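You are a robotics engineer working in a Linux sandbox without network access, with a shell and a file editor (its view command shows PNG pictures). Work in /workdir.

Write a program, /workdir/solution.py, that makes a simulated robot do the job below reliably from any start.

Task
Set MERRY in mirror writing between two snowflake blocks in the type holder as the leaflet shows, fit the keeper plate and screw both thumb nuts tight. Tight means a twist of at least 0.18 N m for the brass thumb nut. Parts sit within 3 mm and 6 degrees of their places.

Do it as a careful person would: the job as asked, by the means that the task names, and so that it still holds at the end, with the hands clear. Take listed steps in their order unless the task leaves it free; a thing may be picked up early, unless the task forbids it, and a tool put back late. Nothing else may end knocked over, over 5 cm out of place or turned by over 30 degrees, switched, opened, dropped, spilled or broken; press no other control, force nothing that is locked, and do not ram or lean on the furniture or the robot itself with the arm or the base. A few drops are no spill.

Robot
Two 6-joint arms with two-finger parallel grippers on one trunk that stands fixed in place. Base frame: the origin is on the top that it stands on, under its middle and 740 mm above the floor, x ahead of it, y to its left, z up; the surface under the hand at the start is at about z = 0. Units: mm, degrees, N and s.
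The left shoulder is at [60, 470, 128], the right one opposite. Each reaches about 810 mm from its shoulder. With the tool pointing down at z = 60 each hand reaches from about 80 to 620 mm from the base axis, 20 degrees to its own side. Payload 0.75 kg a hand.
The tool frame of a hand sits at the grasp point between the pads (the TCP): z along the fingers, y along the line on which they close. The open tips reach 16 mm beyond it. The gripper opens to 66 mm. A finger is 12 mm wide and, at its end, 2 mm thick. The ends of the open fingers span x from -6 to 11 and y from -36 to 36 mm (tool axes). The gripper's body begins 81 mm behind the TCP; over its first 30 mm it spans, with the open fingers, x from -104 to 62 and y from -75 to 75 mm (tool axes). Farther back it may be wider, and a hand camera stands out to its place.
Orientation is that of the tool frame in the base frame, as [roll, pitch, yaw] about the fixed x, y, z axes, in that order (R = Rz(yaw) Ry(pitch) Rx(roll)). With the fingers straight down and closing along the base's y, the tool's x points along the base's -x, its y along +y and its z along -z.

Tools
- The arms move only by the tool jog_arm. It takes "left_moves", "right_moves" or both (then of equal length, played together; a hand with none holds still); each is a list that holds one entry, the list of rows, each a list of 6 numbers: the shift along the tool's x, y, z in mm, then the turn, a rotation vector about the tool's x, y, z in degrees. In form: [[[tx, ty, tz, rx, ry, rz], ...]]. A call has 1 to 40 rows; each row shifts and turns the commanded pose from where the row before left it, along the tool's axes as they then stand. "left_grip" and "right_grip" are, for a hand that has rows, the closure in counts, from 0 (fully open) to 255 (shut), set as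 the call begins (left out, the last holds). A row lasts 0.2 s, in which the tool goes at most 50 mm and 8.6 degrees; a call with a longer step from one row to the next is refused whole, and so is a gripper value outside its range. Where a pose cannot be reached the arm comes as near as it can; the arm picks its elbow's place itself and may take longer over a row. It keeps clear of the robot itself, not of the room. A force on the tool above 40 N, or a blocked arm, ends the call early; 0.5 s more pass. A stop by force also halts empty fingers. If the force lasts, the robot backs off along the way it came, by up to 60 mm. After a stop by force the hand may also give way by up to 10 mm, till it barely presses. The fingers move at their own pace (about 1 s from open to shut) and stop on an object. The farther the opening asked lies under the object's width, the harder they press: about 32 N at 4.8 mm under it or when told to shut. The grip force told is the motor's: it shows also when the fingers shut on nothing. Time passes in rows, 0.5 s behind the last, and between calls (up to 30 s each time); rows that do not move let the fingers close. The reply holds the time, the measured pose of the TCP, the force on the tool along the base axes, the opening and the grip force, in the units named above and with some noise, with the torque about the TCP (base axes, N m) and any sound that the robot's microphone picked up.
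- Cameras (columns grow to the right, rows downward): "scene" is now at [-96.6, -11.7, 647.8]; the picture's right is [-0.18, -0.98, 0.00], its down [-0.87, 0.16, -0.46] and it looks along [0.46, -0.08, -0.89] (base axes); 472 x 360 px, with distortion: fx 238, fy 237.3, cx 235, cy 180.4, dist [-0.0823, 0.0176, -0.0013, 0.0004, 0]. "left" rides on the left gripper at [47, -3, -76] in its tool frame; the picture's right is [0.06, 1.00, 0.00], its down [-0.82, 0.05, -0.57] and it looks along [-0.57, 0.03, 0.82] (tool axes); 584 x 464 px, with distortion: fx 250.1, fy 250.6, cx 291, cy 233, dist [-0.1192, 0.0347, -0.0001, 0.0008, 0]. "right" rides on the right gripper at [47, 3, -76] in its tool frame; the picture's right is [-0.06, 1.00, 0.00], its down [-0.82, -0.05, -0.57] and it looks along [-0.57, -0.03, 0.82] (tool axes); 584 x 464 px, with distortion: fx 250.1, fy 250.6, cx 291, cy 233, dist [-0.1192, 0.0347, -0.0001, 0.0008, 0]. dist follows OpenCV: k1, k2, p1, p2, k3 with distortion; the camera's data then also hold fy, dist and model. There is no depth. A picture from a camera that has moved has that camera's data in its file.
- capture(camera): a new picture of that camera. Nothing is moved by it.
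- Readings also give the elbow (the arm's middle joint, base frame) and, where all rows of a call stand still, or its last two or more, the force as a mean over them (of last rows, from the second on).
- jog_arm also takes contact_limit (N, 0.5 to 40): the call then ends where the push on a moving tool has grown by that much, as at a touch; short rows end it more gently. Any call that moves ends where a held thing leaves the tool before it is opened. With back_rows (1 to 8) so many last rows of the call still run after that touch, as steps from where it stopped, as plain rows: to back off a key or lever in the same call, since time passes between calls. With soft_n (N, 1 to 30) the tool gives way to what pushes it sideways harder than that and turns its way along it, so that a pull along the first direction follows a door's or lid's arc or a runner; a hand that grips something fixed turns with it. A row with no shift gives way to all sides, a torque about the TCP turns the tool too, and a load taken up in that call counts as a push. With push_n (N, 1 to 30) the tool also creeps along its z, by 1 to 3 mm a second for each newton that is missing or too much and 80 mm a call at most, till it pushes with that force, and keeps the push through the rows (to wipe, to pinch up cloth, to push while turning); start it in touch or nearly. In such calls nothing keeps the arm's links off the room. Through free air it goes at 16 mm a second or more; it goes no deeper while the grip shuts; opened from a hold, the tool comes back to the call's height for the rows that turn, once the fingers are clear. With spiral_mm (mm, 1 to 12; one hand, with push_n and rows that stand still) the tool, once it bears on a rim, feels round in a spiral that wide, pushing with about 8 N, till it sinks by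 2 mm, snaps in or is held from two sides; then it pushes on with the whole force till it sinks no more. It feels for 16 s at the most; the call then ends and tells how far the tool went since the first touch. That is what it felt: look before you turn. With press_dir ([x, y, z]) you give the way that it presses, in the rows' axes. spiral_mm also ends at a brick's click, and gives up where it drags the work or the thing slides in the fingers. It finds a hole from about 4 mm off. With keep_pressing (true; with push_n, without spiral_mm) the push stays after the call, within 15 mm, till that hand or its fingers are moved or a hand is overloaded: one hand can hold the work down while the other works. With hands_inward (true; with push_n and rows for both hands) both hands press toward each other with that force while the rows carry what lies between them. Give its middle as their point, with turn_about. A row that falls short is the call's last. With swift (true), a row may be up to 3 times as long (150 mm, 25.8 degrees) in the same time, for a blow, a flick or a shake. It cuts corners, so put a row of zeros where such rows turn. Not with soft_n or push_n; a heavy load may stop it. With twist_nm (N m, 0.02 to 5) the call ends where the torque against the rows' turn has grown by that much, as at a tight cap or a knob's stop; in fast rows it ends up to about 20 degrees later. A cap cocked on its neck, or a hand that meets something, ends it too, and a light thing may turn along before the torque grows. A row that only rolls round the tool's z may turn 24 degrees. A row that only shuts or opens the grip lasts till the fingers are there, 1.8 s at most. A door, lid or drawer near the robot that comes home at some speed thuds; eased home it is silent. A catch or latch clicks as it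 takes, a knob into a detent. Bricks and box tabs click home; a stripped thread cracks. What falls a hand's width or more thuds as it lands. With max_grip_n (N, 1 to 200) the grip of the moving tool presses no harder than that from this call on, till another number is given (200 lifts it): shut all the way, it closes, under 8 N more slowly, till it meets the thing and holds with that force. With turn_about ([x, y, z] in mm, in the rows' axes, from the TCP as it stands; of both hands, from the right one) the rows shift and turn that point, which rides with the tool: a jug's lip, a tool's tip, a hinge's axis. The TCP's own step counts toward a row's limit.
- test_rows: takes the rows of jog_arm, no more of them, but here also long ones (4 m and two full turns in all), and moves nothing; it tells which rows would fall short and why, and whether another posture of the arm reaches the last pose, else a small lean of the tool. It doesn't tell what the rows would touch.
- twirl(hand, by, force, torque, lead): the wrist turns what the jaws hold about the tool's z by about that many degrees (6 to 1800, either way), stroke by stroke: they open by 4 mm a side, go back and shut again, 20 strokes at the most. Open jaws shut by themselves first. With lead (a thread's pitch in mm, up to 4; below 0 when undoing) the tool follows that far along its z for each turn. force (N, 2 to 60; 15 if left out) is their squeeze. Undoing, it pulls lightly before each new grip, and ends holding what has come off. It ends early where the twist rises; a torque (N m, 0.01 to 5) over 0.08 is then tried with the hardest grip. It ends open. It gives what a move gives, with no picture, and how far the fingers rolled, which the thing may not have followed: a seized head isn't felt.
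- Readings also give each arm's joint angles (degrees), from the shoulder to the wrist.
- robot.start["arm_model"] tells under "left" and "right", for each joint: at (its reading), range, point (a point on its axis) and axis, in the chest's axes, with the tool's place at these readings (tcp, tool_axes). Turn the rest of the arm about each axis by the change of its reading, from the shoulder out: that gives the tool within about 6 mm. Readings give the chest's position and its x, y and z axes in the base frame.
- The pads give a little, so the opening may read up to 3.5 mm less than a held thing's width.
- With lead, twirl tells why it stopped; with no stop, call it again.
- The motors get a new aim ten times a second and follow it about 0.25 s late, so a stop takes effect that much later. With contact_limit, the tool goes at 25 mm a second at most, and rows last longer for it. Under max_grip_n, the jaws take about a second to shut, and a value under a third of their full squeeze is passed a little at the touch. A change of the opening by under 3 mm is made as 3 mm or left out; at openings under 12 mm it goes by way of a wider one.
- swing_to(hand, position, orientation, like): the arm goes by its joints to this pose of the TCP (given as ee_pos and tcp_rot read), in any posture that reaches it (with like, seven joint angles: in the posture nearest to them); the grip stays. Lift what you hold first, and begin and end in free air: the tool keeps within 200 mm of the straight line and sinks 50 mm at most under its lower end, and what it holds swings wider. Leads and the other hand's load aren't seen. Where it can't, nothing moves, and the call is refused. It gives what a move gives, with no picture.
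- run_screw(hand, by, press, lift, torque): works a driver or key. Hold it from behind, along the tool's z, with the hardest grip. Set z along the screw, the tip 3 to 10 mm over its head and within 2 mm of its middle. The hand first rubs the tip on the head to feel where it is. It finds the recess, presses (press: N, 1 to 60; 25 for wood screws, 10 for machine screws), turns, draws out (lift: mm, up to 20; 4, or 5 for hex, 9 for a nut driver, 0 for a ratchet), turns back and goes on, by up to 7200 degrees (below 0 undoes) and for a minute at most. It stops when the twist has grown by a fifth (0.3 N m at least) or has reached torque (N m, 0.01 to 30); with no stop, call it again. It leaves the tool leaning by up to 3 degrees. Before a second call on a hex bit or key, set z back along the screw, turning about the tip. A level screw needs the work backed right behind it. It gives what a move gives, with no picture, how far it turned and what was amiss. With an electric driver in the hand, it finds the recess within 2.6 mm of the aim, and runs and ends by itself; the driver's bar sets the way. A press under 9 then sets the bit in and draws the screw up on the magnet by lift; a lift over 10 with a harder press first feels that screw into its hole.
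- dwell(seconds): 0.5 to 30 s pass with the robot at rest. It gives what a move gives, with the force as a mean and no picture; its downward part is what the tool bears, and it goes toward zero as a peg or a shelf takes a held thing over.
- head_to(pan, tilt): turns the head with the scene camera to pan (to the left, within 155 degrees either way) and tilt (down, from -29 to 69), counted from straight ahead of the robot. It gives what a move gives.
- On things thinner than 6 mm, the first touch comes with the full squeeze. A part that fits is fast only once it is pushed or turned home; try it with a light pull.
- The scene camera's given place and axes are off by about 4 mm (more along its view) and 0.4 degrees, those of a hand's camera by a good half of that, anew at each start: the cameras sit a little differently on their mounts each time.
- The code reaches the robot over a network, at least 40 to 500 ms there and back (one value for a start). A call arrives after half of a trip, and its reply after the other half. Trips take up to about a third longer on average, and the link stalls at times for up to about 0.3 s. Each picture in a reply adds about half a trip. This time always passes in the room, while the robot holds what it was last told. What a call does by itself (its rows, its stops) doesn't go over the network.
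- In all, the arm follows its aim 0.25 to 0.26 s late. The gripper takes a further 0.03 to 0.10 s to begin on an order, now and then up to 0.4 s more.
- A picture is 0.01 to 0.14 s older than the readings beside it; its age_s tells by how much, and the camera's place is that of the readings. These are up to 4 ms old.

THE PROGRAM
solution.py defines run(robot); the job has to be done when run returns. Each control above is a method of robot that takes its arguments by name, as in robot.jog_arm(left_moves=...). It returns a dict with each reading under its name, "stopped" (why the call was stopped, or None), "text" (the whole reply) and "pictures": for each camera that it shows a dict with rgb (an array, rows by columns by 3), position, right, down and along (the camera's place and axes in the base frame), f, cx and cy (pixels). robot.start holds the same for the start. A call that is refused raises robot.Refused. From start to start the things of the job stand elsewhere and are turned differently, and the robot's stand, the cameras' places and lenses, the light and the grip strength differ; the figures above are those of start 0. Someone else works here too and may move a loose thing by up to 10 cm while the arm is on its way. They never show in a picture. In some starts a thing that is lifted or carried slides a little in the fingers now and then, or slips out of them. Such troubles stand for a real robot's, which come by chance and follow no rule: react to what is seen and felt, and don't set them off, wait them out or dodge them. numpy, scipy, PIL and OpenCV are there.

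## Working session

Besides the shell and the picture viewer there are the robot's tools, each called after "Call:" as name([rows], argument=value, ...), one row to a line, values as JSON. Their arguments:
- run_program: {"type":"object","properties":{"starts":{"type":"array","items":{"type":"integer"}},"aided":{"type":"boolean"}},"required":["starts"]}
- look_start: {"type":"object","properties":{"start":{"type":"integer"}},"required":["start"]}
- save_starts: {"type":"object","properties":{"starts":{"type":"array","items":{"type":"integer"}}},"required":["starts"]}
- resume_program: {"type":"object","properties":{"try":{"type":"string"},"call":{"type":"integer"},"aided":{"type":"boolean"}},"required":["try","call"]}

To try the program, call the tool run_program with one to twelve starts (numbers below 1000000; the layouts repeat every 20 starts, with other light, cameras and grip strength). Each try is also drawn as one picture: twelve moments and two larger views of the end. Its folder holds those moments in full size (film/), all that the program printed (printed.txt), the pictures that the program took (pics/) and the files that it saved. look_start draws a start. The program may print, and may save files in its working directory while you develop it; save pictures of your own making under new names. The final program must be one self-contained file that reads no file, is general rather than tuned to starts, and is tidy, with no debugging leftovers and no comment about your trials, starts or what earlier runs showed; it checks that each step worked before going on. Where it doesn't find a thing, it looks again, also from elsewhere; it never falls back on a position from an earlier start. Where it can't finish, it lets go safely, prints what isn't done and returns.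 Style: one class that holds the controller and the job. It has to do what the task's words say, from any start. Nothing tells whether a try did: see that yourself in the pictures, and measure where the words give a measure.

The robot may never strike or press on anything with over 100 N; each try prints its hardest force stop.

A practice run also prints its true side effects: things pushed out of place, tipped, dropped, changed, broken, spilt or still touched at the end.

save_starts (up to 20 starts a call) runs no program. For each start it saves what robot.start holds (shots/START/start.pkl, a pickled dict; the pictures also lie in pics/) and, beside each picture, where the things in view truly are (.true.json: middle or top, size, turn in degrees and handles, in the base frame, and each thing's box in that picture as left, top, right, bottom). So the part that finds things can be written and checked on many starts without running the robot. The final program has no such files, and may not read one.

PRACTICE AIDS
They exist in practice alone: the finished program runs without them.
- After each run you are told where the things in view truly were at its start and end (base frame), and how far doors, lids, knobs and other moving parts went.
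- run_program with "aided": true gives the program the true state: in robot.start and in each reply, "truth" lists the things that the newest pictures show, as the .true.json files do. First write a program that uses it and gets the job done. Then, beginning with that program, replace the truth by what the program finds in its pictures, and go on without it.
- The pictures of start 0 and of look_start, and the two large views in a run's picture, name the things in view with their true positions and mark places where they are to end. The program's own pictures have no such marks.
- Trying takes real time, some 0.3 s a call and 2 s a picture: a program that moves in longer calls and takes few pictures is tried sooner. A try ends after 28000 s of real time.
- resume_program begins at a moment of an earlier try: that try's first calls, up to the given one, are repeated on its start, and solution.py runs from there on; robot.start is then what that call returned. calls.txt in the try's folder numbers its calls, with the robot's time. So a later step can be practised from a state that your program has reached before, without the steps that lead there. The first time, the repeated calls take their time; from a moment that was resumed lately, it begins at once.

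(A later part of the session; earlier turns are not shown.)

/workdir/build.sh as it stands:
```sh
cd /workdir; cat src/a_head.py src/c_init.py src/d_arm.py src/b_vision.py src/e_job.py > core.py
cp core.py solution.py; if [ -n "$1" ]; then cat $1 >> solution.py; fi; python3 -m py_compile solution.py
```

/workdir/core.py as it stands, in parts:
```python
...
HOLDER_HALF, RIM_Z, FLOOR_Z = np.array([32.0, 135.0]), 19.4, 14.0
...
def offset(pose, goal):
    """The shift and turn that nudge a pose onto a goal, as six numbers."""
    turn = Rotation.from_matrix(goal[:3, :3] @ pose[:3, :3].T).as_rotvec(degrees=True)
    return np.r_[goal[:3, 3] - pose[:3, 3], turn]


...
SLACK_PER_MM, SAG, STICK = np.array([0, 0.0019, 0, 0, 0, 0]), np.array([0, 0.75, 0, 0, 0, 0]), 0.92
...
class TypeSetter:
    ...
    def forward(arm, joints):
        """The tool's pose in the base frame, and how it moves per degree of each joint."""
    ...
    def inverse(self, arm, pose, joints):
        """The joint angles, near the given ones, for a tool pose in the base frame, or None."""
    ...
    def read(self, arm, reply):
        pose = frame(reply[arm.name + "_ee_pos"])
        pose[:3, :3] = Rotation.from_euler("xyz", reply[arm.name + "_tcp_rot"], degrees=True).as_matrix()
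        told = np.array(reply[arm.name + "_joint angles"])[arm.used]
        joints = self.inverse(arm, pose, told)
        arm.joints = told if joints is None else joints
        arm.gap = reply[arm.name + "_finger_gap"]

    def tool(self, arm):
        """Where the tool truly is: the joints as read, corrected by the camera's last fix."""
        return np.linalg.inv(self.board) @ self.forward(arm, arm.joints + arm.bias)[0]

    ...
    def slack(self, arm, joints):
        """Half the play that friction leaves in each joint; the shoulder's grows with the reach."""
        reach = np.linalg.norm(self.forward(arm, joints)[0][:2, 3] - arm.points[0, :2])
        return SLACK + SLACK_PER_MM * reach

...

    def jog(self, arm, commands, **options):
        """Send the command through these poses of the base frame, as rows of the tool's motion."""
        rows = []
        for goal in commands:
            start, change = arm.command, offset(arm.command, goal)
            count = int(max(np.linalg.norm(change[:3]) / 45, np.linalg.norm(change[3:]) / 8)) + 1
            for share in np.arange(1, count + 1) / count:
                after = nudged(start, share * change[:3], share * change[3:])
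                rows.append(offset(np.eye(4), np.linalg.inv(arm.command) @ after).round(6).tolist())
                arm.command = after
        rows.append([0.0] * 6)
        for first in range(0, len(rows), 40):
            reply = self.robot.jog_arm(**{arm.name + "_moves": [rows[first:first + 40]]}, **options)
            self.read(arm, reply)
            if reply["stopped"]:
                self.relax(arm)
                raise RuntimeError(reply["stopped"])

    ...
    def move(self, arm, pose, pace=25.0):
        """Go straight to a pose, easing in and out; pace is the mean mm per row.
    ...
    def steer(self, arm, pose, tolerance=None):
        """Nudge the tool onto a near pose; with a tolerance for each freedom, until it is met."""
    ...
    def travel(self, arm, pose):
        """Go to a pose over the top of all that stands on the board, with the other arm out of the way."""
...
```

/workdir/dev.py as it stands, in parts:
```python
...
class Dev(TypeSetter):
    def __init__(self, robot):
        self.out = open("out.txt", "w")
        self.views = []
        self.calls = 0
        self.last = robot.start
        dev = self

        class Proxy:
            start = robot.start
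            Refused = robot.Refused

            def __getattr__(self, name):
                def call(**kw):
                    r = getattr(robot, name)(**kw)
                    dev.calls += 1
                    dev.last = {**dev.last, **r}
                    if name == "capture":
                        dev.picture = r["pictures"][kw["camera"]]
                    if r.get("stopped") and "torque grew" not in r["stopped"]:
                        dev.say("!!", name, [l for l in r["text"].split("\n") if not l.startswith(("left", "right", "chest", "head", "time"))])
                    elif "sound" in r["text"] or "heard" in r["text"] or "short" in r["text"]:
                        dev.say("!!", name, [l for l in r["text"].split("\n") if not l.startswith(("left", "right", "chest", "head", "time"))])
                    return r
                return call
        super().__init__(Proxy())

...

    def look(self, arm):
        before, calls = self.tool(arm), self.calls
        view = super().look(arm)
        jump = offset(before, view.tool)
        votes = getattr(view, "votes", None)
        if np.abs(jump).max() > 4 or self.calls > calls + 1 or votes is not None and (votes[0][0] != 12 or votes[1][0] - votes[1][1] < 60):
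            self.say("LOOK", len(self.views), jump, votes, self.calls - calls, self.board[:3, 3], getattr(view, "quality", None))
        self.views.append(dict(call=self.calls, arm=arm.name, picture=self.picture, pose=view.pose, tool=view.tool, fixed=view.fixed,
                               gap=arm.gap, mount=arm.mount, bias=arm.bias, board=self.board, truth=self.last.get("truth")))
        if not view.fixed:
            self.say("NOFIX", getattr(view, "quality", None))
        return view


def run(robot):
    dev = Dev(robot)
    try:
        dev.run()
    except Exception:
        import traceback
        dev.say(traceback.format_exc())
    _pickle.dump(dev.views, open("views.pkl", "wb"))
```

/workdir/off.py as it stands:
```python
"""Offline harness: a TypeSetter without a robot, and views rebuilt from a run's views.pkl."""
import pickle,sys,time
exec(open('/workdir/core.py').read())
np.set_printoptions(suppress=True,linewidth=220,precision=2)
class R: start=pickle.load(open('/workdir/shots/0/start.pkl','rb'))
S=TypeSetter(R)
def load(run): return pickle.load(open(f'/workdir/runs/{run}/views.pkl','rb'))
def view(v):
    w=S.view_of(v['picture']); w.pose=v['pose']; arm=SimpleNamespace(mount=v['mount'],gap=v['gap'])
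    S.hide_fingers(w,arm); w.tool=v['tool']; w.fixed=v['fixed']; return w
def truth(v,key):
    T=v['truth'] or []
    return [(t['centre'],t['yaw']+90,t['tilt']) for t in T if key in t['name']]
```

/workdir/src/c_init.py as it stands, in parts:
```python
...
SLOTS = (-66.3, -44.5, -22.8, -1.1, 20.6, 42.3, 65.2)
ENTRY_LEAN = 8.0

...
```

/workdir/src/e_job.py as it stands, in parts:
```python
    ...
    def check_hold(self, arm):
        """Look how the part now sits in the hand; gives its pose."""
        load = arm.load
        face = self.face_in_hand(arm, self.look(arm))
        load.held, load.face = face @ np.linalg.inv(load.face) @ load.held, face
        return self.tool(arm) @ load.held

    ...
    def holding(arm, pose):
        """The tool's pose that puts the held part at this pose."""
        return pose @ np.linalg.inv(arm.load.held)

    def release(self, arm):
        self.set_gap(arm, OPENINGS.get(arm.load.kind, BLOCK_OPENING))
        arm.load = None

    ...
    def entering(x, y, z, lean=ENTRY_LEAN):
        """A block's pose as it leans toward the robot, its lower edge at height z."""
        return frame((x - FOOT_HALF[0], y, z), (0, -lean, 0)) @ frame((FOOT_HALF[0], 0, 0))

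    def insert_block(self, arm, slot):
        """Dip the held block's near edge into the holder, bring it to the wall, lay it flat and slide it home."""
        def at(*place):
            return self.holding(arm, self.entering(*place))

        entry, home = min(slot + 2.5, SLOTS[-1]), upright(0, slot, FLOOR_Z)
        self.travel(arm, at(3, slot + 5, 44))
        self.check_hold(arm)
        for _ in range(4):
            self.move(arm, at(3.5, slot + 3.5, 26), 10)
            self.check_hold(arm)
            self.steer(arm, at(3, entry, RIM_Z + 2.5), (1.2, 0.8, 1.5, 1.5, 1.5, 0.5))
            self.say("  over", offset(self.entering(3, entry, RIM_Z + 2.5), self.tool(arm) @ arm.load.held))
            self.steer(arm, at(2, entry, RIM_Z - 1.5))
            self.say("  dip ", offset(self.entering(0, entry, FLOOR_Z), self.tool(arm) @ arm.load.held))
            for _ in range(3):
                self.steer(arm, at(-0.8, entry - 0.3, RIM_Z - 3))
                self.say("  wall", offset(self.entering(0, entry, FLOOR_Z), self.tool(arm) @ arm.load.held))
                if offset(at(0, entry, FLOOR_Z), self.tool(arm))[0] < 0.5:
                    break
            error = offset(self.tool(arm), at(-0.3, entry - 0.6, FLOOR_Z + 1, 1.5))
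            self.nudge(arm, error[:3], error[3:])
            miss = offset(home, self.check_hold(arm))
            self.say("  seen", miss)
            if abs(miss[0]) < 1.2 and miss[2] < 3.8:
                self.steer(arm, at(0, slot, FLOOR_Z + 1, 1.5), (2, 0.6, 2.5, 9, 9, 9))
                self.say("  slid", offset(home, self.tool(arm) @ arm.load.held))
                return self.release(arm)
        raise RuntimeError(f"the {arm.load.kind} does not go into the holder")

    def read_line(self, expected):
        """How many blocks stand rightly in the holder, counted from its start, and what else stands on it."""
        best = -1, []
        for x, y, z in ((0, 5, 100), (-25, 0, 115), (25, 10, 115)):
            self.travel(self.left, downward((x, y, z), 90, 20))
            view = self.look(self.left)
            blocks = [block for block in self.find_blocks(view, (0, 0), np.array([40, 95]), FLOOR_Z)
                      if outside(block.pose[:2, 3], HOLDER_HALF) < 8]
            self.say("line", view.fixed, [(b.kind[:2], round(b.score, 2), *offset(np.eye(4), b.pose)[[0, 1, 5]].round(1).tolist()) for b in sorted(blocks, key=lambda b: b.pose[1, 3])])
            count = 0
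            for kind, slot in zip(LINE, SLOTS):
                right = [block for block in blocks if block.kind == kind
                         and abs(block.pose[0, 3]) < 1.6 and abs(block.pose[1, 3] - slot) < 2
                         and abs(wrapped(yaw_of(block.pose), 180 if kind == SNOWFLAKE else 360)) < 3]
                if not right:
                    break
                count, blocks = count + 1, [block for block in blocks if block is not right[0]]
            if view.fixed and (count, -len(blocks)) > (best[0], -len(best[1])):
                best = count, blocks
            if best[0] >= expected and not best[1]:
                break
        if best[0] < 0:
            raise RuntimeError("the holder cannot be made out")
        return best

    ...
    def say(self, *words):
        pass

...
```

```bash
cd /workdir && cp -r src tmp/src_bak2 && python3 - <<'E'
import re
s=open('dev.py').read()
s=s.replace('''    def look(self, arm):
        before, calls''','''    def jog(self, arm, commands, **options):
        import sys
        rec = dict(call=self.calls, arm=arm.name, who=sys._getframe(1).f_code.co_name, q0=arm.joints.copy(), lead=arm.lead.copy(), c0=arm.command.copy(),
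                   c1=commands[-1].copy() if commands else arm.command.copy(), n=len(commands), load=arm.load.kind if arm.load else None)
        try:
            return super().jog(arm, commands, **options)
        finally:
            rec.update(q1=arm.joints.copy(), force=self.last.get(arm.name + "_force"))
            self.jogs.append(rec)

    def look(self, arm):
        before, calls''')
s=s.replace("        self.views = []\n","        self.views = []\n        self.jogs = []\n")
s=s.replace('''    _pickle.dump(dev.views''','''    _pickle.dump((dev.jogs, {k: v for k, v in robot.start.items() if k != "pictures"}), open("jogs.pkl", "wb"))
    _pickle.dump(dev.views''')
open('dev.py','w').write(s)
open('dev_short.py','w').write(s+'''

LINE = LINE[:3]
Dev.fit_plate = lambda self: None
Dev.fit_nut = lambda self, arm: None
''')
E
sh build.sh dev_short.py
```

```text
(no output)
```

Call:
run_program(starts=[20,21,22,25], aided=true)

```text
start 20: the program ran to its end; ended at 127 s after 92 calls; force stops 0; side effects: none; picture: runs/020_start20/film.png
truly, at the start (base frame, mm): snowflake type block middle [283.0, 135.0, 20.0], turned -105.0 degrees; letter m type block middle [164.0, 200.0, 20.0], turned -90.0 degrees; letter e type block middle [350.0, 200.0, 20.0], turned -90.0 degrees; letter r type block middle [181.0, 101.0, 20.0], turned -117.0 degrees; letter r type block middle [350.0, 148.0, 20.0], turned -90.0 degrees; letter y type block middle [226.0, 200.0, 20.0], turned -90.0 degrees; snowflake type block middle [164.0, 148.0, 20.0], turned -90.0 degrees; keeper plate middle [355.0, -100.0, 23.0], turned -90.0 degrees; brass thumb nut middle [280.0, -275.0, 16.0], turned -90.0 degrees; brass thumb nut middle [223.0, -258.0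, 16.0], turned -101.0 degrees; letter n type block middle [288.0, 200.0, 20.0], turned -90.0 degrees; letter l type block middle [226.0, 148.0, 20.0], turned -90.0 degrees; iron type holder middle [250.0, -60.0, 26.0], turned -90.0 degrees; type project board middle [250.0, -60.0, 10.0], turned -90.0 degrees; leaflet middle [531.0, -83.0, 133.0], turned -91.0 degrees
truly, at the end (base frame, mm): snowflake type block middle [250.0, -127.0, 26.0], turned -90.0 degrees; letter m type block middle [250.0, -105.0, 26.0], turned -90.0 degrees; letter e type block middle [250.0, -83.0, 26.0], turned -90.0 degrees; letter r type block middle [137.0, 15.0, 20.0], turned -99.0 degrees; letter r type block middle [350.0, 148.0, 20.0], turned -90.0 degrees; letter y type block middle [226.0, 200.0, 20.0], turned -90.0 degrees; snowflake type block middle [164.0, 148.0, 20.0], turned -90.0 degrees; keeper plate middle [355.0, -100.0, 23.0], turned -90.0 degrees; brass thumb nut middle [280.0, -275.0, 16.0], turned -90.0 degrees; brass thumb nut middle [223.0, -258.0, 16.0], turned -101.0 degrees; letter n type block middle [288.0, 200.0, 20.0], turned -90.0 degrees; tin middle [125.0, -655.0, 12.0], turned -90.0 degrees; letter l type block middle [226.0, 148.0, 20.0], turned -90.0 degrees; iron type holder middle [250.0, -60.0, 26.0], turned -90.0 degrees; type project board middle [250.0, -60.0, 10.0], turned -90.0 degrees; leaflet middle [531.0, -83.0, 133.0], turned -91.0 degrees
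Done.

start 21: the program ran to its end; ended at 196 s after 149 calls; force stops 0; side effects: none; picture: runs/020_start21/film.png
truly, at the start (base frame, mm): snowflake type block middle [388.0, 198.0, 20.0], turned -90.0 degrees; letter m type block middle [264.0, 250.0, 20.0], turned -90.0 degrees; letter e type block middle [435.0, 257.0, 20.0], turned -13.0 degrees; letter r type block middle [264.0, 146.0, 20.0], turned -90.0 degrees; letter r type block middle [450.0, 198.0, 20.0], turned -90.0 degrees; letter y type block middle [326.0, 250.0, 20.0], turned -90.0 degrees; snowflake type block middle [264.0, 198.0, 20.0], turned -90.0 degrees; keeper plate middle [455.0, -50.0, 23.0], turned -90.0 degrees; brass thumb nut middle [380.0, -225.0, 16.0], turned -90.0 degrees; brass thumb nut middle [310.0, -225.0, 16.0], turned -90.0 degrees; letter l type block middle [326.0, 198.0, 20.0], turned -90.0 degrees; letter n type block middle [388.0, 250.0, 20.0], turned -90.0 degrees; tin middle [225.0, -605.0, 12.0], turned -90.0 degrees; iron type holder middle [350.0, -10.0, 26.0], turned -90.0 degrees; type project board middle [350.0, -10.0, 10.0], turned -90.0 degrees; snowman middle [130.0, -600.0, 31.0], turned -90.0 degrees
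truly, at the end (base frame, mm): snowflake type block middle [350.0, -77.0, 26.0], turned -90.0 degrees; letter m type block middle [350.0, -55.0, 26.0], turned -90.0 degrees; letter e type block middle [350.0, -33.0, 26.0], turned -90.0 degrees; letter r type block middle [264.0, 146.0, 20.0], turned -90.0 degrees; letter r type block middle [450.0, 198.0, 20.0], turned -90.0 degrees; letter y type block middle [326.0, 250.0, 20.0], turned -90.0 degrees; snowflake type block middle [264.0, 198.0, 20.0], turned -90.0 degrees; keeper plate middle [455.0, -50.0, 23.0], turned -90.0 degrees; brass thumb nut middle [380.0, -225.0, 16.0], turned -90.0 degrees; brass thumb nut middle [310.0, -225.0, 16.0], turned -90.0 degrees; tin middle [225.0, -605.0, 12.0], turned -90.0 degrees; letter n type block middle [388.0, 250.0, 20.0], turned -90.0 degrees; snowman middle [130.0, -600.0, 31.0], turned -90.0 degrees; letter l type block middle [326.0, 198.0, 20.0], turned -90.0 degrees; cube middle [35.0, -605.0, 18.0], turned -78.0 degrees
Trouble: the snowflake does not go into the holder
Done.

start 22: the program ran to its end; ended at 153 s after 106 calls; force stops 0; side effects: none; picture: runs/020_start22/film.png
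truly, at the start (base frame, mm): snowflake type block middle [291.0, 158.0, 20.0], turned -131.0 degrees; letter m type block middle [176.0, 214.0, 20.0], turned 123.0 degrees; letter e type block middle [350.0, 200.0, 20.0], turned -90.0 degrees; letter r type block middle [164.0, 96.0, 20.0], turned -90.0 degrees; letter r type block middle [350.0, 148.0, 20.0], turned -90.0 degrees; letter y type block middle [226.0, 200.0, 20.0], turned -90.0 degrees; snowflake type block middle [178.0, 142.0, 20.0], turned 17.0 degrees; keeper plate middle [355.0, -100.0, 23.0], turned -90.0 degrees; brass thumb nut middle [280.0, -275.0, 16.0], turned -90.0 degrees; brass thumb nut middle [210.0, -275.0, 16.0], turned -90.0 degrees; letter n type block middle [288.0, 200.0, 20.0], turned -90.0 degrees; leaflet middle [519.0, 9.0, 133.0], turned -88.0 degrees; iron type holder middle [250.0, -60.0, 26.0], turned -90.0 degrees; type project board middle [250.0, -60.0, 10.0], turned -90.0 degrees; letter l type block middle [226.0, 148.0, 20.0], turned -90.0 degrees
truly, at the end (base frame, mm): snowflake type block middle [291.0, 158.0, 20.0], turned -132.0 degrees; letter m type block middle [250.0, -105.0, 26.0], turned -90.0 degrees; letter e type block middle [250.0, -83.0, 26.0], turned -90.0 degrees; letter r type block middle [164.0, 96.0, 20.0], turned -90.0 degrees; letter r type block middle [350.0, 148.0, 20.0], turned -90.0 degrees; letter y type block middle [226.0, 200.0, 20.0], turned -90.0 degrees; snowflake type block middle [250.0, -127.0, 26.0], turned 90.0 degrees; keeper plate middle [355.0, -100.0, 23.0], turned -90.0 degrees; brass thumb nut middle [280.0, -275.0, 16.0], turned -90.0 degrees; brass thumb nut middle [210.0, -275.0, 16.0], turned -90.0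 degrees; letter n type block middle [288.0, 200.0, 20.0], turned -90.0 degrees; tin middle [125.0, -655.0, 12.0], turned -90.0 degrees; letter l type block middle [226.0, 148.0, 20.0], turned -90.0 degrees; snowman middle [30.0, -650.0, 31.0], turned -90.0 degrees; iron type holder middle [250.0, -60.0, 26.0], turned -90.0 degrees; type project board middle [250.0, -60.0, 10.0], turned -90.0 degrees
Done.

start 25: the program ran to its end; ended at 154 s after 92 calls; force stops 0; side effects: none; picture: runs/020_start25/film.png
truly, at the start (base frame, mm): snowflake type block middle [288.0, 148.0, 20.0], turned -90.0 degrees; letter m type block middle [164.0, 200.0, 20.0], turned -90.0 degrees; letter e type block middle [350.0, 200.0, 20.0], turned -90.0 degrees; letter r type block middle [164.0, 96.0, 20.0], turned -90.0 degrees; letter r type block middle [350.0, 148.0, 20.0], turned -90.0 degrees; letter y type block middle [226.0, 200.0, 20.0], turned -90.0 degrees; snowflake type block middle [164.0, 148.0, 20.0], turned -90.0 degrees; keeper plate middle [355.0, -100.0, 23.0], turned -90.0 degrees; brass thumb nut middle [280.0, -275.0, 16.0], turned -90.0 degrees; brass thumb nut middle [210.0, -275.0, 16.0], turned -90.0 degrees; iron type holder middle [250.0, -60.0, 26.0], turned -90.0 degrees; type project board middle [250.0, -60.0, 10.0], turned -90.0 degrees; letter n type block middle [288.0, 200.0, 20.0], turned -90.0 degrees; letter l type block middle [226.0, 148.0, 20.0], turned -90.0 degrees; leaflet middle [524.0, 16.0, 133.0], turned -91.0 degrees
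truly, at the end (base frame, mm): snowflake type block middle [250.0, -126.0, 26.0], turned -90.0 degrees; letter m type block middle [250.0, -104.0, 26.0], turned -89.0 degrees; letter e type block middle [250.0, -82.0, 26.0], turned -90.0 degrees; letter r type block middle [164.0, 96.0, 20.0], turned -90.0 degrees; letter r type block middle [350.0, 148.0, 20.0], turned -90.0 degrees; letter y type block middle [226.0, 200.0, 20.0], turned -90.0 degrees; snowflake type block middle [164.0, 148.0, 20.0], turned -90.0 degrees; keeper plate middle [355.0, -100.0, 23.0], turned -90.0 degrees; brass thumb nut middle [280.0, -275.0, 16.0], turned -90.0 degrees; brass thumb nut middle [210.0, -275.0, 16.0], turned -90.0 degrees; letter n type block middle [288.0, 200.0, 20.0], turned -90.0 degrees; tin middle [125.0, -655.0, 12.0], turned -90.0 degrees; letter l type block middle [226.0, 148.0, 20.0], turned -90.0 degrees; snowman middle [30.0, -650.0, 31.0], turned -90.0 degrees; iron type holder middle [250.0, -60.0, 26.0], turned -90.0 degrees; type project board middle [250.0, -60.0, 10.0], turned -90.0 degrees
Done.
```

```bash
cd /workdir && cat > j1.py <<'E'
from off import *
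def jl(run):
    J,st=pickle.load(open(f'runs/{run}/jogs.pkl','rb')); return J
arm=S.left
if __name__=='__main__':
  for run in sys.argv[1:]:
    J=jl(run); print(run)
    for who in ('move','nudge'):
        rows=[[[],[]] for _ in range(6)]
        for r in J:
            if r['arm']!='left' or r['who']!=who: continue
            qc=S.inverse(arm,r['c1'],r['q1'])
            if qc is None: continue
            sl=S.slack(arm,r['q1']); d=qc-r['q1']+SAG*sl; m=r['q1']-r['q0']
            for j in range(6):
                if abs(m[j])>(1.0 if who=='move' else 0.15): rows[j][int(m[j]>0)].append(d[j])
        print(' ',who,' | '.join('j%d %5.2f(%.2f) %5.2f(%.2f)'%(j+1,np.median(a) if a else np.nan,np.std(a) if a else 0,np.median(b) if b else np.nan,np.std(b) if b else 0) for j,(a,b) in enumerate(rows)))
    print('  model',sl)
E
python3 j1.py 020_start20 020_start21 020_start22 020_start25; for s in 20 21 22 25; do echo $s; grep -h " seen \| grip [MERYs]" runs/020_start$s/out.txt | awk '{ if ($3=="grip") printf "\n%s: ", $4; else {$1="";$2="";$3=""; printf "%s", $0} }' | sed 's/  */ /g' | cut -c1-230; echo; done
```

```text
020_start20
  move j1 -0.02(0.41)  0.24(0.11) | j2 -1.25(0.49)  0.90(0.31) | j3 -0.24(0.45)  0.36(0.27) | j4 -0.11(0.47)  0.06(0.44) | j5 -0.05(0.26)  0.23(0.48) | j6 -0.04(0.57) -0.05(0.46)
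  nudge j1  0.00(0.08)  0.23(0.15) | j2   nan(0.00)  1.39(0.30) | j3 -0.56(0.32)  0.64(0.23) | j4  0.26(0.22)  0.19(0.32) | j5 -0.25(0.24)  0.21(0.30) | j6 -0.31(0.21) -0.22(0.30)
  model [0.1  1.3  0.45 0.12 0.24 0.15]
020_start21
  move j1 -0.09(0.33)  0.24(0.17) | j2 -1.06(0.42)  0.97(0.37) | j3 -0.22(0.72)  0.45(0.51) | j4  0.03(0.43)  0.00(0.47) | j5 -0.31(0.40)  0.14(0.53) | j6  0.08(0.39)  0.20(0.28)
  nudge j1 -0.05(0.24)  0.29(0.11) | j2 -1.95(0.00)  1.27(0.31) | j3 -0.20(0.52)  0.77(0.37) | j4 -0.31(0.12)  0.17(0.38) | j5 -0.40(0.37) -0.04(0.50) | j6 -0.18(0.33)  0.11(0.21)
  model [0.1  1.3  0.45 0.12 0.24 0.15]
020_start22
  move j1 -0.13(0.24)  0.17(0.12) | j2 -1.00(0.58)  0.89(0.30) | j3 -0.28(0.84)  0.36(0.48) | j4 -0.07(0.43) -0.08(0.43) | j5 -0.12(0.51)  0.01(0.42) | j6 -0.05(0.30)  0.07(0.38)
  nudge j1 -0.05(0.09)  0.11(0.18) | j2   nan(0.00)  1.11(0.19) | j3  0.20(0.39)  0.50(0.34) | j4 -0.11(0.21)  0.39(0.23) | j5 -0.19(0.36) -0.22(0.35) | j6 -0.32(0.23)  0.16(0.30)
  model [0.1  1.31 0.45 0.12 0.24 0.15]
020_start25
  move j1 -0.02(0.35)  0.25(0.18) | j2 -1.06(0.59)  0.92(0.35) | j3 -0.35(0.55)  0.26(0.50) | j4  0.13(0.43) -0.02(0.42) | j5 -0.03(0.40)  0.29(0.50) | j6  0.10(0.30)  0.15(0.42)
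  nudge j1  0.11(0.04)  0.33(0.04) | j2   nan(0.00)  1.20(0.25) | j3 -0.18(0.14)  0.46(0.39) | j4 -0.15(0.14)  0.33(0.42) | j5 -0.13(0.34) -0.18(0.26) | j6 -0.27(0.49)  0.42(0.17)
  model [0.1  1.3  0.45 0.12 0.24 0.15]
20

snowflake: [-0.2 1.8 1.6 0.4 -1.6 0.2]
M: [-0.2 1.5 2.3 -0.4 -1.9 0.3]
E: [-0.2 3.3 0.2 0.2 -1.8 0.1]

21

snowflake: [-0.2 0.9 4.5 -0.7 -1.9 -0.3] [-2.7 -1.2 9.7 -2.2 -2.7 0. ] [-2.2 -1.1 6.6 -1.8 -2.5 -0.3] [-3. -1. 6.7 -1.8 -2.3 0. ]
snowflake: [-0.2 2.4 2.5 0.1 -2. -0.2]
M: [-0.3 1.8 1.4 0.2 -1.6 -0. ]
E: [-0.3 2.8 2.2 -0.7 -1.9 0. ]

22

snowflake: [-0.2 1.1 2.9 0.3 -1.7 -0.1]
M: [-1. 0.6 5.3 -0.4 -1.6 0.1] [-0.9 0.2 6.7 -1.4 -2. 0.2] [-0.2 0.7 2.2 -1.2 -1.8 0.1]
E: [-0.3 -0.3 3.7 -0.2 -1.4 0.1]

25

snowflake: [-0.2 3.6 2.1 0.4 -1.5 0.5]
M: [-0. 3.3 0.7 0.9 -1.5 0.8]
E: [-0.2 4.8 0.3 0.5 -1.8 0.3]
```

```bash
cd /workdir && cat > j2.py <<'E'
from j1 import *
J=jl(sys.argv[1]); a,b=int(sys.argv[2]),int(sys.argv[3])
np.set_printoptions(precision=1,floatmode='fixed',formatter={'float':lambda x:'%5.1f'%x})
for r in J:
    if a<=r['call']<=b and r['arm']=='left':
        p0,p1=(S.forward(arm,q)[0] for q in (r['q0'],r['q1']))
        qc0=S.inverse(arm,r['c0'],r['q0']);qc=S.inverse(arm,r['c1'],r['q1']); sl=S.slack(arm,r['q1'])
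        print(r['call'],r['who'][:4],'cmd',offset(r['c0'],r['c1']),'got',offset(p0,p1),'dq',r['q1']-r['q0'],'lead',qc-r['q1']+SAG*sl,'F',np.array(r['force']))
E
python3 j2.py 020_start21 22 62; grep -n "over\|dip\|wall\|seen" runs/020_start21/out.txt | head -16 | cut -c1-100
```

```text
23 move cmd [  0.7   2.8 -48.6   2.6   1.7   0.1] got [ -1.1  -0.2 -20.6  -0.2   0.7  -0.0] dq [ -0.1   1.2   1.9   0.9  -2.9  -0.5] lead [ -0.1   1.5  -0.1  -0.3   0.4   0.0] F [  2.1  -5.1   6.1]
25 nudg cmd [ -0.6  -1.2  -4.0   0.0   0.0   0.0] got [ -0.1   0.4  -6.0   0.3   0.2   0.0] dq [ -0.0   0.5   0.1  -0.0  -0.3   0.0] lead [  0.1   1.4  -0.3  -0.4   0.3   0.1] F [ -2.0   5.8   4.7]
26 nudg cmd [  0.8  -3.4   6.7   0.0   0.0   0.0] got [  0.2  -0.9   4.0   0.2   0.2   0.0] dq [  0.0   0.1  -1.1   0.0   1.2   0.1] lead [  0.1   1.7  -1.2  -0.5   0.7   0.2] F [-11.4  22.8  -1.2]
27 nudg cmd [ -0.4  -0.8  -6.0   0.0   0.0   0.0] got [ -1.0  -0.9  -5.3   0.2   0.2   0.0] dq [  0.1   0.6  -0.1  -0.0  -0.2   0.2] lead [  0.1   1.6  -0.8  -0.5   0.1   0.1] F [ -7.4  14.6   1.3]
28 nudg cmd [ -2.8   1.2   2.0   0.0   0.0   0.0] got [ -1.2  -0.6  -1.7  -0.1  -0.1   0.0] dq [  0.2   0.0   0.3  -0.1  -0.5   0.2] lead [  0.1   0.9  -0.3  -0.5   0.5   0.1] F [  5.8  -9.9   3.4]
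29 nudg cmd [  4.1  -0.3  -4.4  -0.5   5.8  -0.2] got [  2.5   0.5  -1.5  -0.8   5.4  -0.3] dq [ -2.1   1.7  -3.0   6.8   3.6  -4.1] lead [ -0.0   1.8  -1.5  -0.3   1.2   0.1] F [-11.9  21.6  -0.6]
31 move cmd [ -0.4  -0.0  35.3  -1.6  -7.3   0.3] got [ -0.0  -1.0  10.5   0.6  -6.1   0.1] dq [  2.0  -2.1   2.3  -7.3  -2.8   3.9] lead [ -0.1  -2.0   1.7   0.0  -1.0   0.0] F [ 13.8 -26.2  -2.2]
33 nudg cmd [  1.4   2.1  -2.9   0.0   0.0   0.0] got [ -0.3   1.5  -2.8  -0.0  -0.1  -0.1] dq [ -0.0  -0.2   0.9  -0.0  -0.8  -0.1] lead [ -0.3  -1.9   1.5   0.2  -0.9  -0.2] F [ 12.9 -26.2  -3.1]
34 nudg cmd [ -2.4  -0.6  -6.7   0.0   0.0   0.0] got [ -0.7   1.4  -5.4  -0.0   0.0   0.1] dq [  0.0  -0.0   1.1  -0.0  -1.1   0.1] lead [ -0.0  -1.7   1.3   0.1  -0.9   0.0] F [ 13.2 -24.7  -2.1]
35 nudg cmd [ -1.8  -3.6  -0.8   0.0   0.0   0.0] got [ -2.2  -1.2   0.5  -0.1   0.0  -0.0] dq [  0.3  -0.1   0.1  -0.1  -0.1   0.3] lead [  0.1  -1.0   0.3  -0.0  -0.5   0.2] F [  1.8  -2.3  -5.6]
36 nudg cmd [  2.5   1.8 -19.7  -0.1   6.6  -0.1] got [  0.0  -2.3   2.8  -1.9   5.4  -0.1] dq [ -1.8   0.9  -2.2   7.5   2.4  -4.2] lead [ -0.4   1.2   0.1   0.4  -0.4  -0.3] F [-12.5  21.3  -1.8]
38 move cmd [  2.6   1.8  29.9  -0.1  -6.5   0.2] got [  6.0   2.5   6.9   1.5  -5.2   0.6] dq [  1.2  -1.1   0.8  -6.9  -1.1   3.7] lead [  0.3  -1.5   0.9  -0.4  -0.3  -0.1] F [ 13.7 -24.9  -1.8]
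40 nudg cmd [ -2.9  -0.3  -6.1   0.0   0.0   0.0] got [ -3.4   0.5  -6.8  -0.0   0.0   0.1] dq [  0.3  -0.0   1.4  -0.2  -1.4   0.5] lead [  0.3  -1.4   0.5  -0.3  -0.0  -0.2] F [ 11.9 -24.1  -1.8]
41 nudg cmd [  0.4  -1.1   1.7   0.0   0.0  -0.7] got [ -1.1   1.2  -0.1   0.5   0.0  -0.8] dq [ -0.0  -0.0  -0.0   0.2   0.6  -1.0] lead [  0.2  -1.2  -0.1  -0.1  -0.1  -0.2] F [ -2.5   4.5  -8.3]
42 nudg cmd [  1.2  -2.4  -3.6   0.0   0.0   0.0] got [  1.5  -2.8   4.7  -0.6  -0.3  -0.1] dq [ -0.0  -0.0  -0.7   0.1   0.0  -0.1] lead [  0.3  -0.3  -0.2  -0.2  -0.1  -0.1] F [ -5.9  11.0  -5.0]
43 nudg cmd [  0.5   0.7  -2.7   0.0   0.0   0.0] got [ -0.0  -0.4   0.5  -0.1   0.0  -0.1] dq [ -0.0  -0.0  -0.1   0.1  -0.0  -0.2] lead [  0.2  -0.3   0.3  -0.2  -0.6  -0.0] F [ -3.7   6.3  -2.5]
44 nudg cmd [  0.2   2.6  -2.2   0.0   0.0   0.0] got [ -0.0  -0.6  -1.6  -0.3  -0.2  -0.1] dq [  0.0  -0.0   0.4   0.1  -0.8  -0.2] lead [  0.0  -0.6   1.0  -0.2  -0.6  -0.0] F [  7.7 -16.8   1.3]
45 nudg cmd [  0.2   1.2   1.3   0.0   0.0   0.0] got [  0.3   1.8  -2.0   0.3   0.1   0.1] dq [ -0.1  -0.0   0.3  -0.1  -0.0   0.0] lead [  0.0  -0.9   1.0  -0.1  -0.5  -0.1] F [  9.6 -20.1   0.0]
46 nudg cmd [ -2.8  -0.7  -5.5   0.0   0.0   0.0] got [ -0.5   1.0  -4.4  -0.1   0.0   0.0] dq [ -0.0  -0.0   0.9   0.1  -1.0  -0.1] lead [  0.4  -0.7   0.8  -0.4  -0.5   0.3] F [ 10.2 -18.4  -1.4]
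47 nudg cmd [ -3.6  -1.6  -0.5   0.0   0.0   0.0] got [ -2.9  -1.3   0.0  -0.0   0.0   0.1] dq [  0.4  -0.0   0.1  -0.2  -0.0   0.6] lead [  0.4  -0.7   0.8  -0.4  -0.6   0.3] F [  7.6 -12.7  -0.6]
48 nudg cmd [  3.6   0.1 -16.6   0.7   6.7   0.2] got [  0.9  -1.8  -0.5  -0.7   5.7  -0.0] dq [ -1.8   1.9  -3.8   6.9   4.2  -3.7] lead [  0.0   1.3  -0.0   0.0   0.0   0.0] F [-13.3  21.5   0.5]
50 move cmd [  2.0   1.7  33.0  -0.5  -6.6   0.5] got [  4.6   3.3   9.4   1.3  -5.3   0.5] dq [  1.3  -1.7   1.5  -6.9  -1.3   3.7] lead [  0.3  -1.5   0.8  -0.4  -0.4   0.3] F [ 12.3 -22.6  -2.8]
52 nudg cmd [ -2.3  -0.9  -8.0   0.0   0.0   0.0] got [ -2.0  -0.8  -4.0  -0.3  -0.2   0.1] dq [  0.2  -0.0   1.0  -0.1  -1.3   0.3] lead [  0.4  -1.1   0.7  -0.4  -0.4   0.2] F [ 11.3 -21.6  -1.0]
53 nudg cmd [ -1.4  -0.2  -7.3   0.0   0.0   0.0] got [ -1.5  -1.1  -2.9  -0.3  -0.2   0.0] dq [  0.2  -0.0   0.7  -0.2  -1.1   0.3] lead [  0.3  -0.7   0.9  -0.3  -0.5   0.1] F [ 10.2 -18.1  -0.4]
54 nudg cmd [ -2.5  -0.2  -1.0   0.0   0.0   0.0] got [ -1.8   0.3  -2.6   0.1  -0.0   0.0] dq [  0.2  -0.0   0.5  -0.2  -0.4   0.2] lead [  0.4  -0.9   0.8  -0.3  -0.4   0.2] F [ 11.7 -20.3  -0.1]
55 nudg cmd [  3.4   0.4 -17.9   0.5   6.7  -0.4] got [  0.0  -1.6  -0.0  -0.8   5.9  -0.2] dq [ -1.8   1.7  -3.5   7.3   4.1  -4.0] lead [ -0.2   1.2   0.1   0.3  -0.2  -0.7] F [-12.5  21.7  -0.8]
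57 move cmd [  1.9  -1.0  66.8  -2.3  -1.4   0.5] got [  1.0   0.6  35.0   0.1  -0.0   0.2] dq [ -0.1  -1.8  -3.5  -0.6   5.3   1.0] lead [ -0.0  -1.6  -0.5  -0.2   0.4   0.4] F [ -0.4   0.9  -9.3]
58 move cmd [ 41.4 282.1 -17.6   5.2   3.0  -0.7] got [ 42.8 278.4   0.6   3.3   2.7  -0.8] dq [-28.0 -31.3  50.7  12.0  -8.2 -36.8] lead [ -0.2  -0.8   0.1  -0.5   0.4   0.4] F [ 13.0  -9.6  -4.5]
59 move cmd [  2.2   1.3 -38.2   1.3   1.2   0.2] got [  3.5   1.2 -23.0   0.2  -0.4   0.4] dq [ -0.2   2.4   1.6   0.8  -4.1  -1.4] lead [  0.0   1.2   0.4   0.1   0.1  -0.3] F [  2.3  -2.8   6.4]
60 move cmd [ -2.7  -1.4 -23.0   0.2   0.4  -0.7] got [ -1.3  -0.4 -23.0   0.1   0.6  -0.5] dq [  0.0   2.7   1.2   1.6  -2.9  -2.4] lead [  0.2   0.9   0.7   0.0  -0.6  -0.1] F [  2.1  -1.1   6.4]
61 nudg cmd [ -0.3   0.0  -4.1   0.0   0.0   0.0] got [  0.0   0.0  -3.9  -0.1   0.0  -0.1] dq [ -0.1   0.4   0.3   0.5  -0.6  -0.6] lead [  0.3   0.9   0.8  -0.2  -0.6   0.2] F [  4.4  -2.3  10.3]
62 set_ cmd [  0.0   0.0   0.0   0.0   0.0   0.0] got [ -0.3   0.2  -1.4   0.1   0.2   0.0] dq [ -0.0   0.2  -0.0  -0.0   0.0   0.0] lead [  0.3   0.7   0.8  -0.1  -0.6   0.1] F [  1.7  -0.9   4.4]
8:[27 v6]   over [-0.6  0.7  1.   0.2  0.6  0.1]
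9:[28 v6]   dip  [ 1.3 -0.1  3.6  0.5  0.8  0.2]
10:[29 v6]   wall [ 0.3 -0.7  1.9  0.4  0.7  0.2]
12:[31 v7]   seen [-0.2  0.9  4.5 -0.7 -1.9 -0.3]
14:[34 v8]   over [-0.2  0.2  0.1  0.1 -0.1 -0.1]
15:[35 v8]   dip  [ 2.2  1.7  2.5  0.1 -0.1  0.1]
16:[36 v8]   wall [ 0.   0.5  3.   0.  -0.1  0.1]
18:[38 v9]   seen [-2.7 -1.2  9.7 -2.2 -2.7  0. ]
20:[46 v10]   over [ 0.3 -0.1 -0.3 -0.7 -0.1 -0.4]
21:[47 v10]   dip  [ 2.9  0.9  3.2 -0.8 -0.1 -0.4]
22:[48 v10]   wall [ 0.  -0.3  3.2 -0.8 -0.2 -0.2]
24:[50 v11]   seen [-2.2 -1.1  6.6 -1.8 -2.5 -0.3]
26:[53 v12]   over [ 0.2  0.5  0.  -0.4  0.1  0.3]
27:[54 v12]   dip  [ 1.9 -0.6  5.  -0.7 -0.2  0.4]
28:[55 v12]   wall [ 0.2 -0.2  2.4 -0.6 -0.2  0.4]
30:[57 v13]   seen [-3.  -1.   6.7 -1.8 -2.3  0. ]
```

```bash
cd /workdir && python3 - <<'E'
s=open('src/e_job.py').read()
a=s.index('    def insert_block'); b=s.index('    def read_line')
s=s[:a]+'''    def insert_block(self, arm, slot):
        """Dip the held block's near edge into the holder, draw it to the wall till it sinks in, and slide it home."""
        def at(*place):
            return self.holding(arm, self.entering(*place))

        def short_of(*place):
            return offset(at(*place), self.tool(arm))

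        entry = min(slot + 2.5, SLOTS[-1])
        self.travel(arm, at(3, slot + 5, 44))
        self.check_hold(arm)
        for _ in range(4):
            self.move(arm, at(3.5, slot + 3.5, 26), 10)
            self.check_hold(arm)
            self.steer(arm, at(3, entry, RIM_Z + 2.5), (1.2, 0.8, 1.5, 1.5, 1.2, 0.5))
            self.say("  over", short_of(3, entry, RIM_Z + 2.5))
            for _ in range(3):
                self.steer(arm, at(2.5, entry, RIM_Z - 3.5))
                self.say("  dip ", short_of(0, entry, FLOOR_Z))
                if short_of(0, entry, RIM_Z)[2] < -1.5:
                    break
            for _ in range(4):
                self.steer(arm, at(-0.8, entry, FLOOR_Z - 0.5))
                self.say("  wall", short_of(0, entry, FLOOR_Z))
                if short_of(0, entry, FLOOR_Z)[0] < 0.5 and short_of(0, entry, FLOOR_Z)[2] < 1.2:
                    break
            self.check_hold(arm)
            miss = short_of(0, slot, FLOOR_Z)
            self.say("  seen", miss)
            if abs(miss[0]) < 1.2 and miss[2] < 2:
                self.steer(arm, at(0, slot, FLOOR_Z + 0.5), (2, 0.6, 2, 9, 9, 9))
                self.say("  slid", short_of(0, slot, FLOOR_Z))
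                return self.release(arm)
        raise RuntimeError(f"the {arm.load.kind} does not go into the holder")

'''+s[b:]
open('src/e_job.py','w').write(s)
s=open('src/c_init.py').read()
s=s.replace("ENTRY_LEAN = 8.0","ENTRY_LEAN = 6.0")
open('src/c_init.py','w').write(s)
E
sed -i 's/LINE = LINE\[:3\]/LINE = LINE[:7]/' dev_short.py; sh build.sh dev_short.py
cat > ins.sh <<'E'
#!/bin/sh
for d in /workdir/runs/$1_start*; do echo "== $d"; grep -h " seen \| grip [MERYs]\|TROUBLE" $d/out.txt | awk '{ if ($3=="grip") printf "\n%s: ", $4; else {$1="";$2="";$3=""; printf "%s", $0} }' | sed 's/  */ /g' | cut -c1-230; echo; grep -h "line True" $d/out.txt | tail -1 | cut -c1-330; done
E
chmod +x ins.sh
```

```text
(no output)
```

Call:
run_program(starts=[21,22])

```text
start 21: the program ran to its end; ended at 282 s after 225 calls; force stops 0; side effects: none; picture: runs/021_start21/film.png
truly, at the start (base frame, mm): snowflake type block middle [388.0, 198.0, 20.0], turned -90.0 degrees; letter m type block middle [264.0, 250.0, 20.0], turned -90.0 degrees; letter e type block middle [435.0, 257.0, 20.0], turned -13.0 degrees; letter r type block middle [264.0, 146.0, 20.0], turned -90.0 degrees; letter r type block middle [450.0, 198.0, 20.0], turned -90.0 degrees; letter y type block middle [326.0, 250.0, 20.0], turned -90.0 degrees; snowflake type block middle [264.0, 198.0, 20.0], turned -90.0 degrees; keeper plate middle [455.0, -50.0, 23.0], turned -90.0 degrees; brass thumb nut middle [380.0, -225.0, 16.0], turned -90.0 degrees; brass thumb nut middle [310.0, -225.0, 16.0], turned -90.0 degrees; letter l type block middle [326.0, 198.0, 20.0], turned -90.0 degrees; letter n type block middle [388.0, 250.0, 20.0], turned -90.0 degrees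; tin middle [225.0, -605.0, 12.0], turned -90.0 degrees; iron type holder middle [350.0, -10.0, 26.0], turned -90.0 degrees; type project board middle [350.0, -10.0, 10.0], turned -90.0 degrees; snowman middle [130.0, -600.0, 31.0], turned -90.0 degrees
truly, at the end (base frame, mm): snowflake type block middle [349.0, -77.0, 26.0], turned -90.0 degrees; letter m type block middle [349.0, -55.0, 26.0], turned -90.0 degrees; letter e type block middle [349.0, -33.0, 26.0], turned -90.0 degrees; letter r type block middle [349.0, 10.0, 26.0], turned -90.0 degrees; letter r type block middle [349.0, -11.0, 26.0], turned -90.0 degrees; letter y type block middle [349.0, 32.0, 26.0], turned -90.0 degrees; snowflake type block middle [349.0, 56.0, 26.0], turned -90.0 degrees; keeper plate middle [455.0, -50.0, 23.0], turned -90.0 degrees; brass thumb nut middle [380.0, -225.0, 16.0], turned -90.0 degrees; brass thumb nut middle [310.0, -225.0, 16.0], turned -90.0 degrees; tin middle [225.0, -605.0, 12.0], turned -90.0 degrees; letter n type block middle [388.0, 250.0, 20.0], turned -90.0 degrees; snowman middle [130.0, -600.0, 31.0], turned -90.0 degrees; letter l type block middle [326.0, 198.0, 20.0], turned -90.0 degrees; cube middle [35.0, -605.0, 18.0], turned -78.0 degrees
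Done.

start 22: the program ran to its end; ended at 287 s after 219 calls; force stops 0; side effects: none; picture: runs/021_start22/film.png
truly, at the start (base frame, mm): snowflake type block middle [291.0, 158.0, 20.0], turned -131.0 degrees; letter m type block middle [176.0, 214.0, 20.0], turned 123.0 degrees; letter e type block middle [350.0, 200.0, 20.0], turned -90.0 degrees; letter r type block middle [164.0, 96.0, 20.0], turned -90.0 degrees; letter r type block middle [350.0, 148.0, 20.0], turned -90.0 degrees; letter y type block middle [226.0, 200.0, 20.0], turned -90.0 degrees; snowflake type block middle [178.0, 142.0, 20.0], turned 17.0 degrees; keeper plate middle [355.0, -100.0, 23.0], turned -90.0 degrees; brass thumb nut middle [280.0, -275.0, 16.0], turned -90.0 degrees; brass thumb nut middle [210.0, -275.0, 16.0], turned -90.0 degrees; letter n type block middle [288.0, 200.0, 20.0], turned -90.0 degrees; leaflet middle [519.0, 9.0, 133.0], turned -88.0 degrees; iron type holder middle [250.0, -60.0, 26.0], turned -90.0 degrees; type project board middle [250.0, -60.0, 10.0], turned -90.0 degrees; letter l type block middle [226.0, 148.0, 20.0], turned -90.0 degrees
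truly, at the end (base frame, mm): snowflake type block middle [249.0, 5.0, 26.0], turned -90.0 degrees; letter m type block middle [249.0, -105.0, 26.0], turned -90.0 degrees; letter e type block middle [249.0, -83.0, 26.0], turned -90.0 degrees; letter r type block middle [249.0, -61.0, 26.0], turned -90.0 degrees; letter r type block middle [249.0, -40.0, 26.0], turned -90.0 degrees; letter y type block middle [249.0, -18.0, 26.0], turned -90.0 degrees; snowflake type block middle [249.0, -127.0, 26.0], turned 90.0 degrees; keeper plate middle [355.0, -100.0, 23.0], turned -90.0 degrees; brass thumb nut middle [280.0, -275.0, 16.0], turned -90.0 degrees; brass thumb nut middle [210.0, -275.0, 16.0], turned -90.0 degrees; letter n type block middle [288.0, 200.0, 20.0], turned -90.0 degrees; tin middle [125.0, -655.0, 12.0], turned -90.0 degrees; letter l type block middle [226.0, 148.0, 20.0], turned -90.0 degrees; snowman middle [30.0, -650.0, 31.0], turned -90.0 degrees; iron type holder middle [249.0, -60.0, 26.0], turned -90.0 degrees; type project board middle [250.0, -60.0, 10.0], turned -90.0 degrees
Done.
```

```bash
cd /workdir && ./ins.sh 021; grep -h "over\|dip\|wall\|seen\|slid" runs/021_start21/out.txt | head -60 | cut -c1-70
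```

```text
== /workdir/runs/021_start21

snowflake: [-0.2 2.5 -0.4 -0.2 -0.5 0.6]
M: [-0.3 2.9 0.1 0.4 -0.5 0.6]
E: [-0.2 3.3 -0.4 0.1 -0.1 0.7]
R: [-0.1 3.1 -0.2 -0.4 -0.7 0.9]
R: [-0.5 2.8 0.3 -0.4 -0.4 0.4]
Y: [-0.7 2.6 0.8 0. -0.6 0.6]
snowflake: [-0.8 0.6 1.1 0.4 -0.2 0.6]

[224 v54] line True [('sn', (0.96), -0.9, -66.7, -179.9), ('M', (0.97), -0.8, -44.9, 0.1), ('E', (0.97), -0.7, -23.2, 0.3), ('R', (0.98), -0.6, -1.2, 0.5), ('R', (0.98), -0.3, 20.6, 0.3), ('Y', (0.98), -0.9, 42.5, 0.3), ('sn', (0.89), -1.0, 66.6, 179.9)]
== /workdir/runs/021_start22

snowflake: [ 0. 3.5 -0.2 0.1 -0.1 0.3]
M: [ 0.3 0.3 1.4 0.6 0.4 -0.2]
E: [ 0. 2.8 -0.2 0.3 -0. 0.4]
R: [ 0.1 2.6 0.1 0.1 -0.2 0.2]
R: [-0.5 2.6 0.4 -0.7 -0.5 1.1]
Y: [-1. 1.6 1.1 -1.3 -1. 1.4]
snowflake: [-0.5 0.9 0. 0.1 -0.2 0.4]

[218 v50] line True [('sn', (0.97), -0.7, -66.7, 179.9), ('M', (0.97), -0.6, -44.9, 0.1), ('E', (0.97), -0.7, -23.2, 0.3), ('R', (0.98), -0.6, -1.2, 0.5), ('R', (0.98), -0.6, 20.7, 0.3), ('Y', (0.98), -0.6, 42.6, 0.1), ('sn', (0.92), -0.9, 65.0, -179.8)]
[26 v6]   over [ 0.5  0.6 -0.2 -0.  -0.2  0.1]
[27 v6]   dip  [ 2.4  0.1  2.9 -0.1 -0.2  0.1]
[28 v6]   wall [ 1.5 -0.7  1.2 -0.3 -0.4  0.3]
[29 v6]   wall [ 1.1 -1.   1.2 -0.4 -0.6  0.3]
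[30 v6]   wall [ 0.1 -0.2 -0.5 -0.2 -0.5  0.4]
[31 v7]   seen [-0.2  2.5 -0.4 -0.2 -0.5  0.6]
[33 v7]   slid [-0.2  0.  -0.2  0.2 -0.3  0.6]
[53 v13]   over [-0.1  0.1 -0.8  0.4 -0.2 -0.1]
[54 v13]   dip  [ 2.8 -0.4  2.7  0.3 -0.3 -0. ]
[55 v13]   wall [ 2.4 -1.2  2.2  0.2 -0.5  0.2]
[56 v13]   wall [ 1.6 -1.4  2.   0.  -0.7  0.2]
[57 v13]   wall [-0.3 -0.  -0.   0.4 -0.6  0.2]
[58 v14]   seen [-0.3  2.9  0.1  0.4 -0.5  0.6]
[61 v14]   slid [-0.2  0.1  0.1  0.6 -0.5  0.7]
[83 v20]   over [0.7 0.2 0.1 0.1 0.1 0.3]
[84 v20]   dip  [ 3.3 -0.1  1.9  0.1  0.1  0.3]
[85 v20]   wall [ 2.8 -0.7  1.4 -0.1 -0.1  0.5]
[86 v20]   wall [ 1.9 -0.7  1.3 -0.1 -0.3  0.3]
[87 v20]   wall [-0.3  0.8 -0.7  0.2 -0.1  0.7]
[88 v21]   seen [-0.2  3.3 -0.4  0.1 -0.1  0.7]
[90 v21]   slid [-0.3 -0.3 -0.3  0.8  0.1  0.7]
[114 v27]   over [ 0.  -0.6 -0.6  0.7  0.5  0.2]
[115 v27]   dip  [2.7 0.5 2.7 0.4 0.3 0.4]
[116 v27]   wall [ 2.8 -0.4  2.5 -0.  -0.1  0.6]
[117 v27]   wall [ 2.1 -1.   2.4 -0.3 -0.5  0.6]
[118 v27]   wall [ 1.1 -1.1  2.2 -0.4 -0.7  0.7]
[119 v27]   wall [-0.2  0.8 -0.  -0.4 -0.7  1. ]
[120 v28]   seen [-0.1  3.1 -0.2 -0.4 -0.7  0.9]
[124 v28]   slid [ 0.  -0.4 -0.1  0.5 -0.3  0.8]
[152 v38]   over [ 0.8  0.7 -0.8 -0.1 -0.3 -0.3]
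[153 v38]   dip  [ 3.1 -0.   2.6 -0.1 -0.4 -0.4]
[154 v38]   wall [ 2.7 -0.7  2.  -0.4 -0.4 -0.2]
[155 v38]   wall [ 2.1 -0.9  2.1 -0.5 -0.3 -0.1]
[156 v38]   wall [-0.4  0.5 -0.  -0.3 -0.5 -0.1]
[157 v39]   seen [-0.5  2.8  0.3 -0.4 -0.4  0.4]
[159 v39]   slid [-0.5  0.2  0.4  0.1 -0.1  0.6]
[183 v45]   over [ 0.7 -0.7 -0.5  0.8  0.3 -0.2]
[184 v45]   dip  [ 4.  -0.3  3.1  0.4 -0.1 -0. ]
[185 v45]   wall [ 3.6 -1.1  2.7  0.1 -0.3  0.2]
[186 v45]   wall [ 1.1 -1.2  2.5  0.  -0.4  0.4]
[187 v45]   wall [-0.5 -0.   0.4  0.1 -0.6  0.4]
[188 v46]   seen [-0.7  2.6  0.8  0.  -0.6  0.6]
[191 v46]   slid [-0.5 -0.2  0.7  0.3 -0.4  0.6]
[215 v52]   over [ 0.1 -0.2 -0.2  0.8  0.2 -0.2]
[216 v52]   dip  [ 3.7 -0.4  3.2  0.9  0.3 -0.1]
[217 v52]   wall [ 4.  -1.4  3.   0.4 -0.   0.2]
[218 v52]   wall [ 1.3 -0.6  2.7  0.4  0.1  0.6]
[219 v52]   wall [-0.8  0.4  0.9  0.3 -0.2  0.5]
[220 v53]   seen [-0.8  0.6  1.1  0.4 -0.2  0.6]
[220 v53]   slid [-0.8  0.6  1.1  0.4 -0.2  0.6]
```

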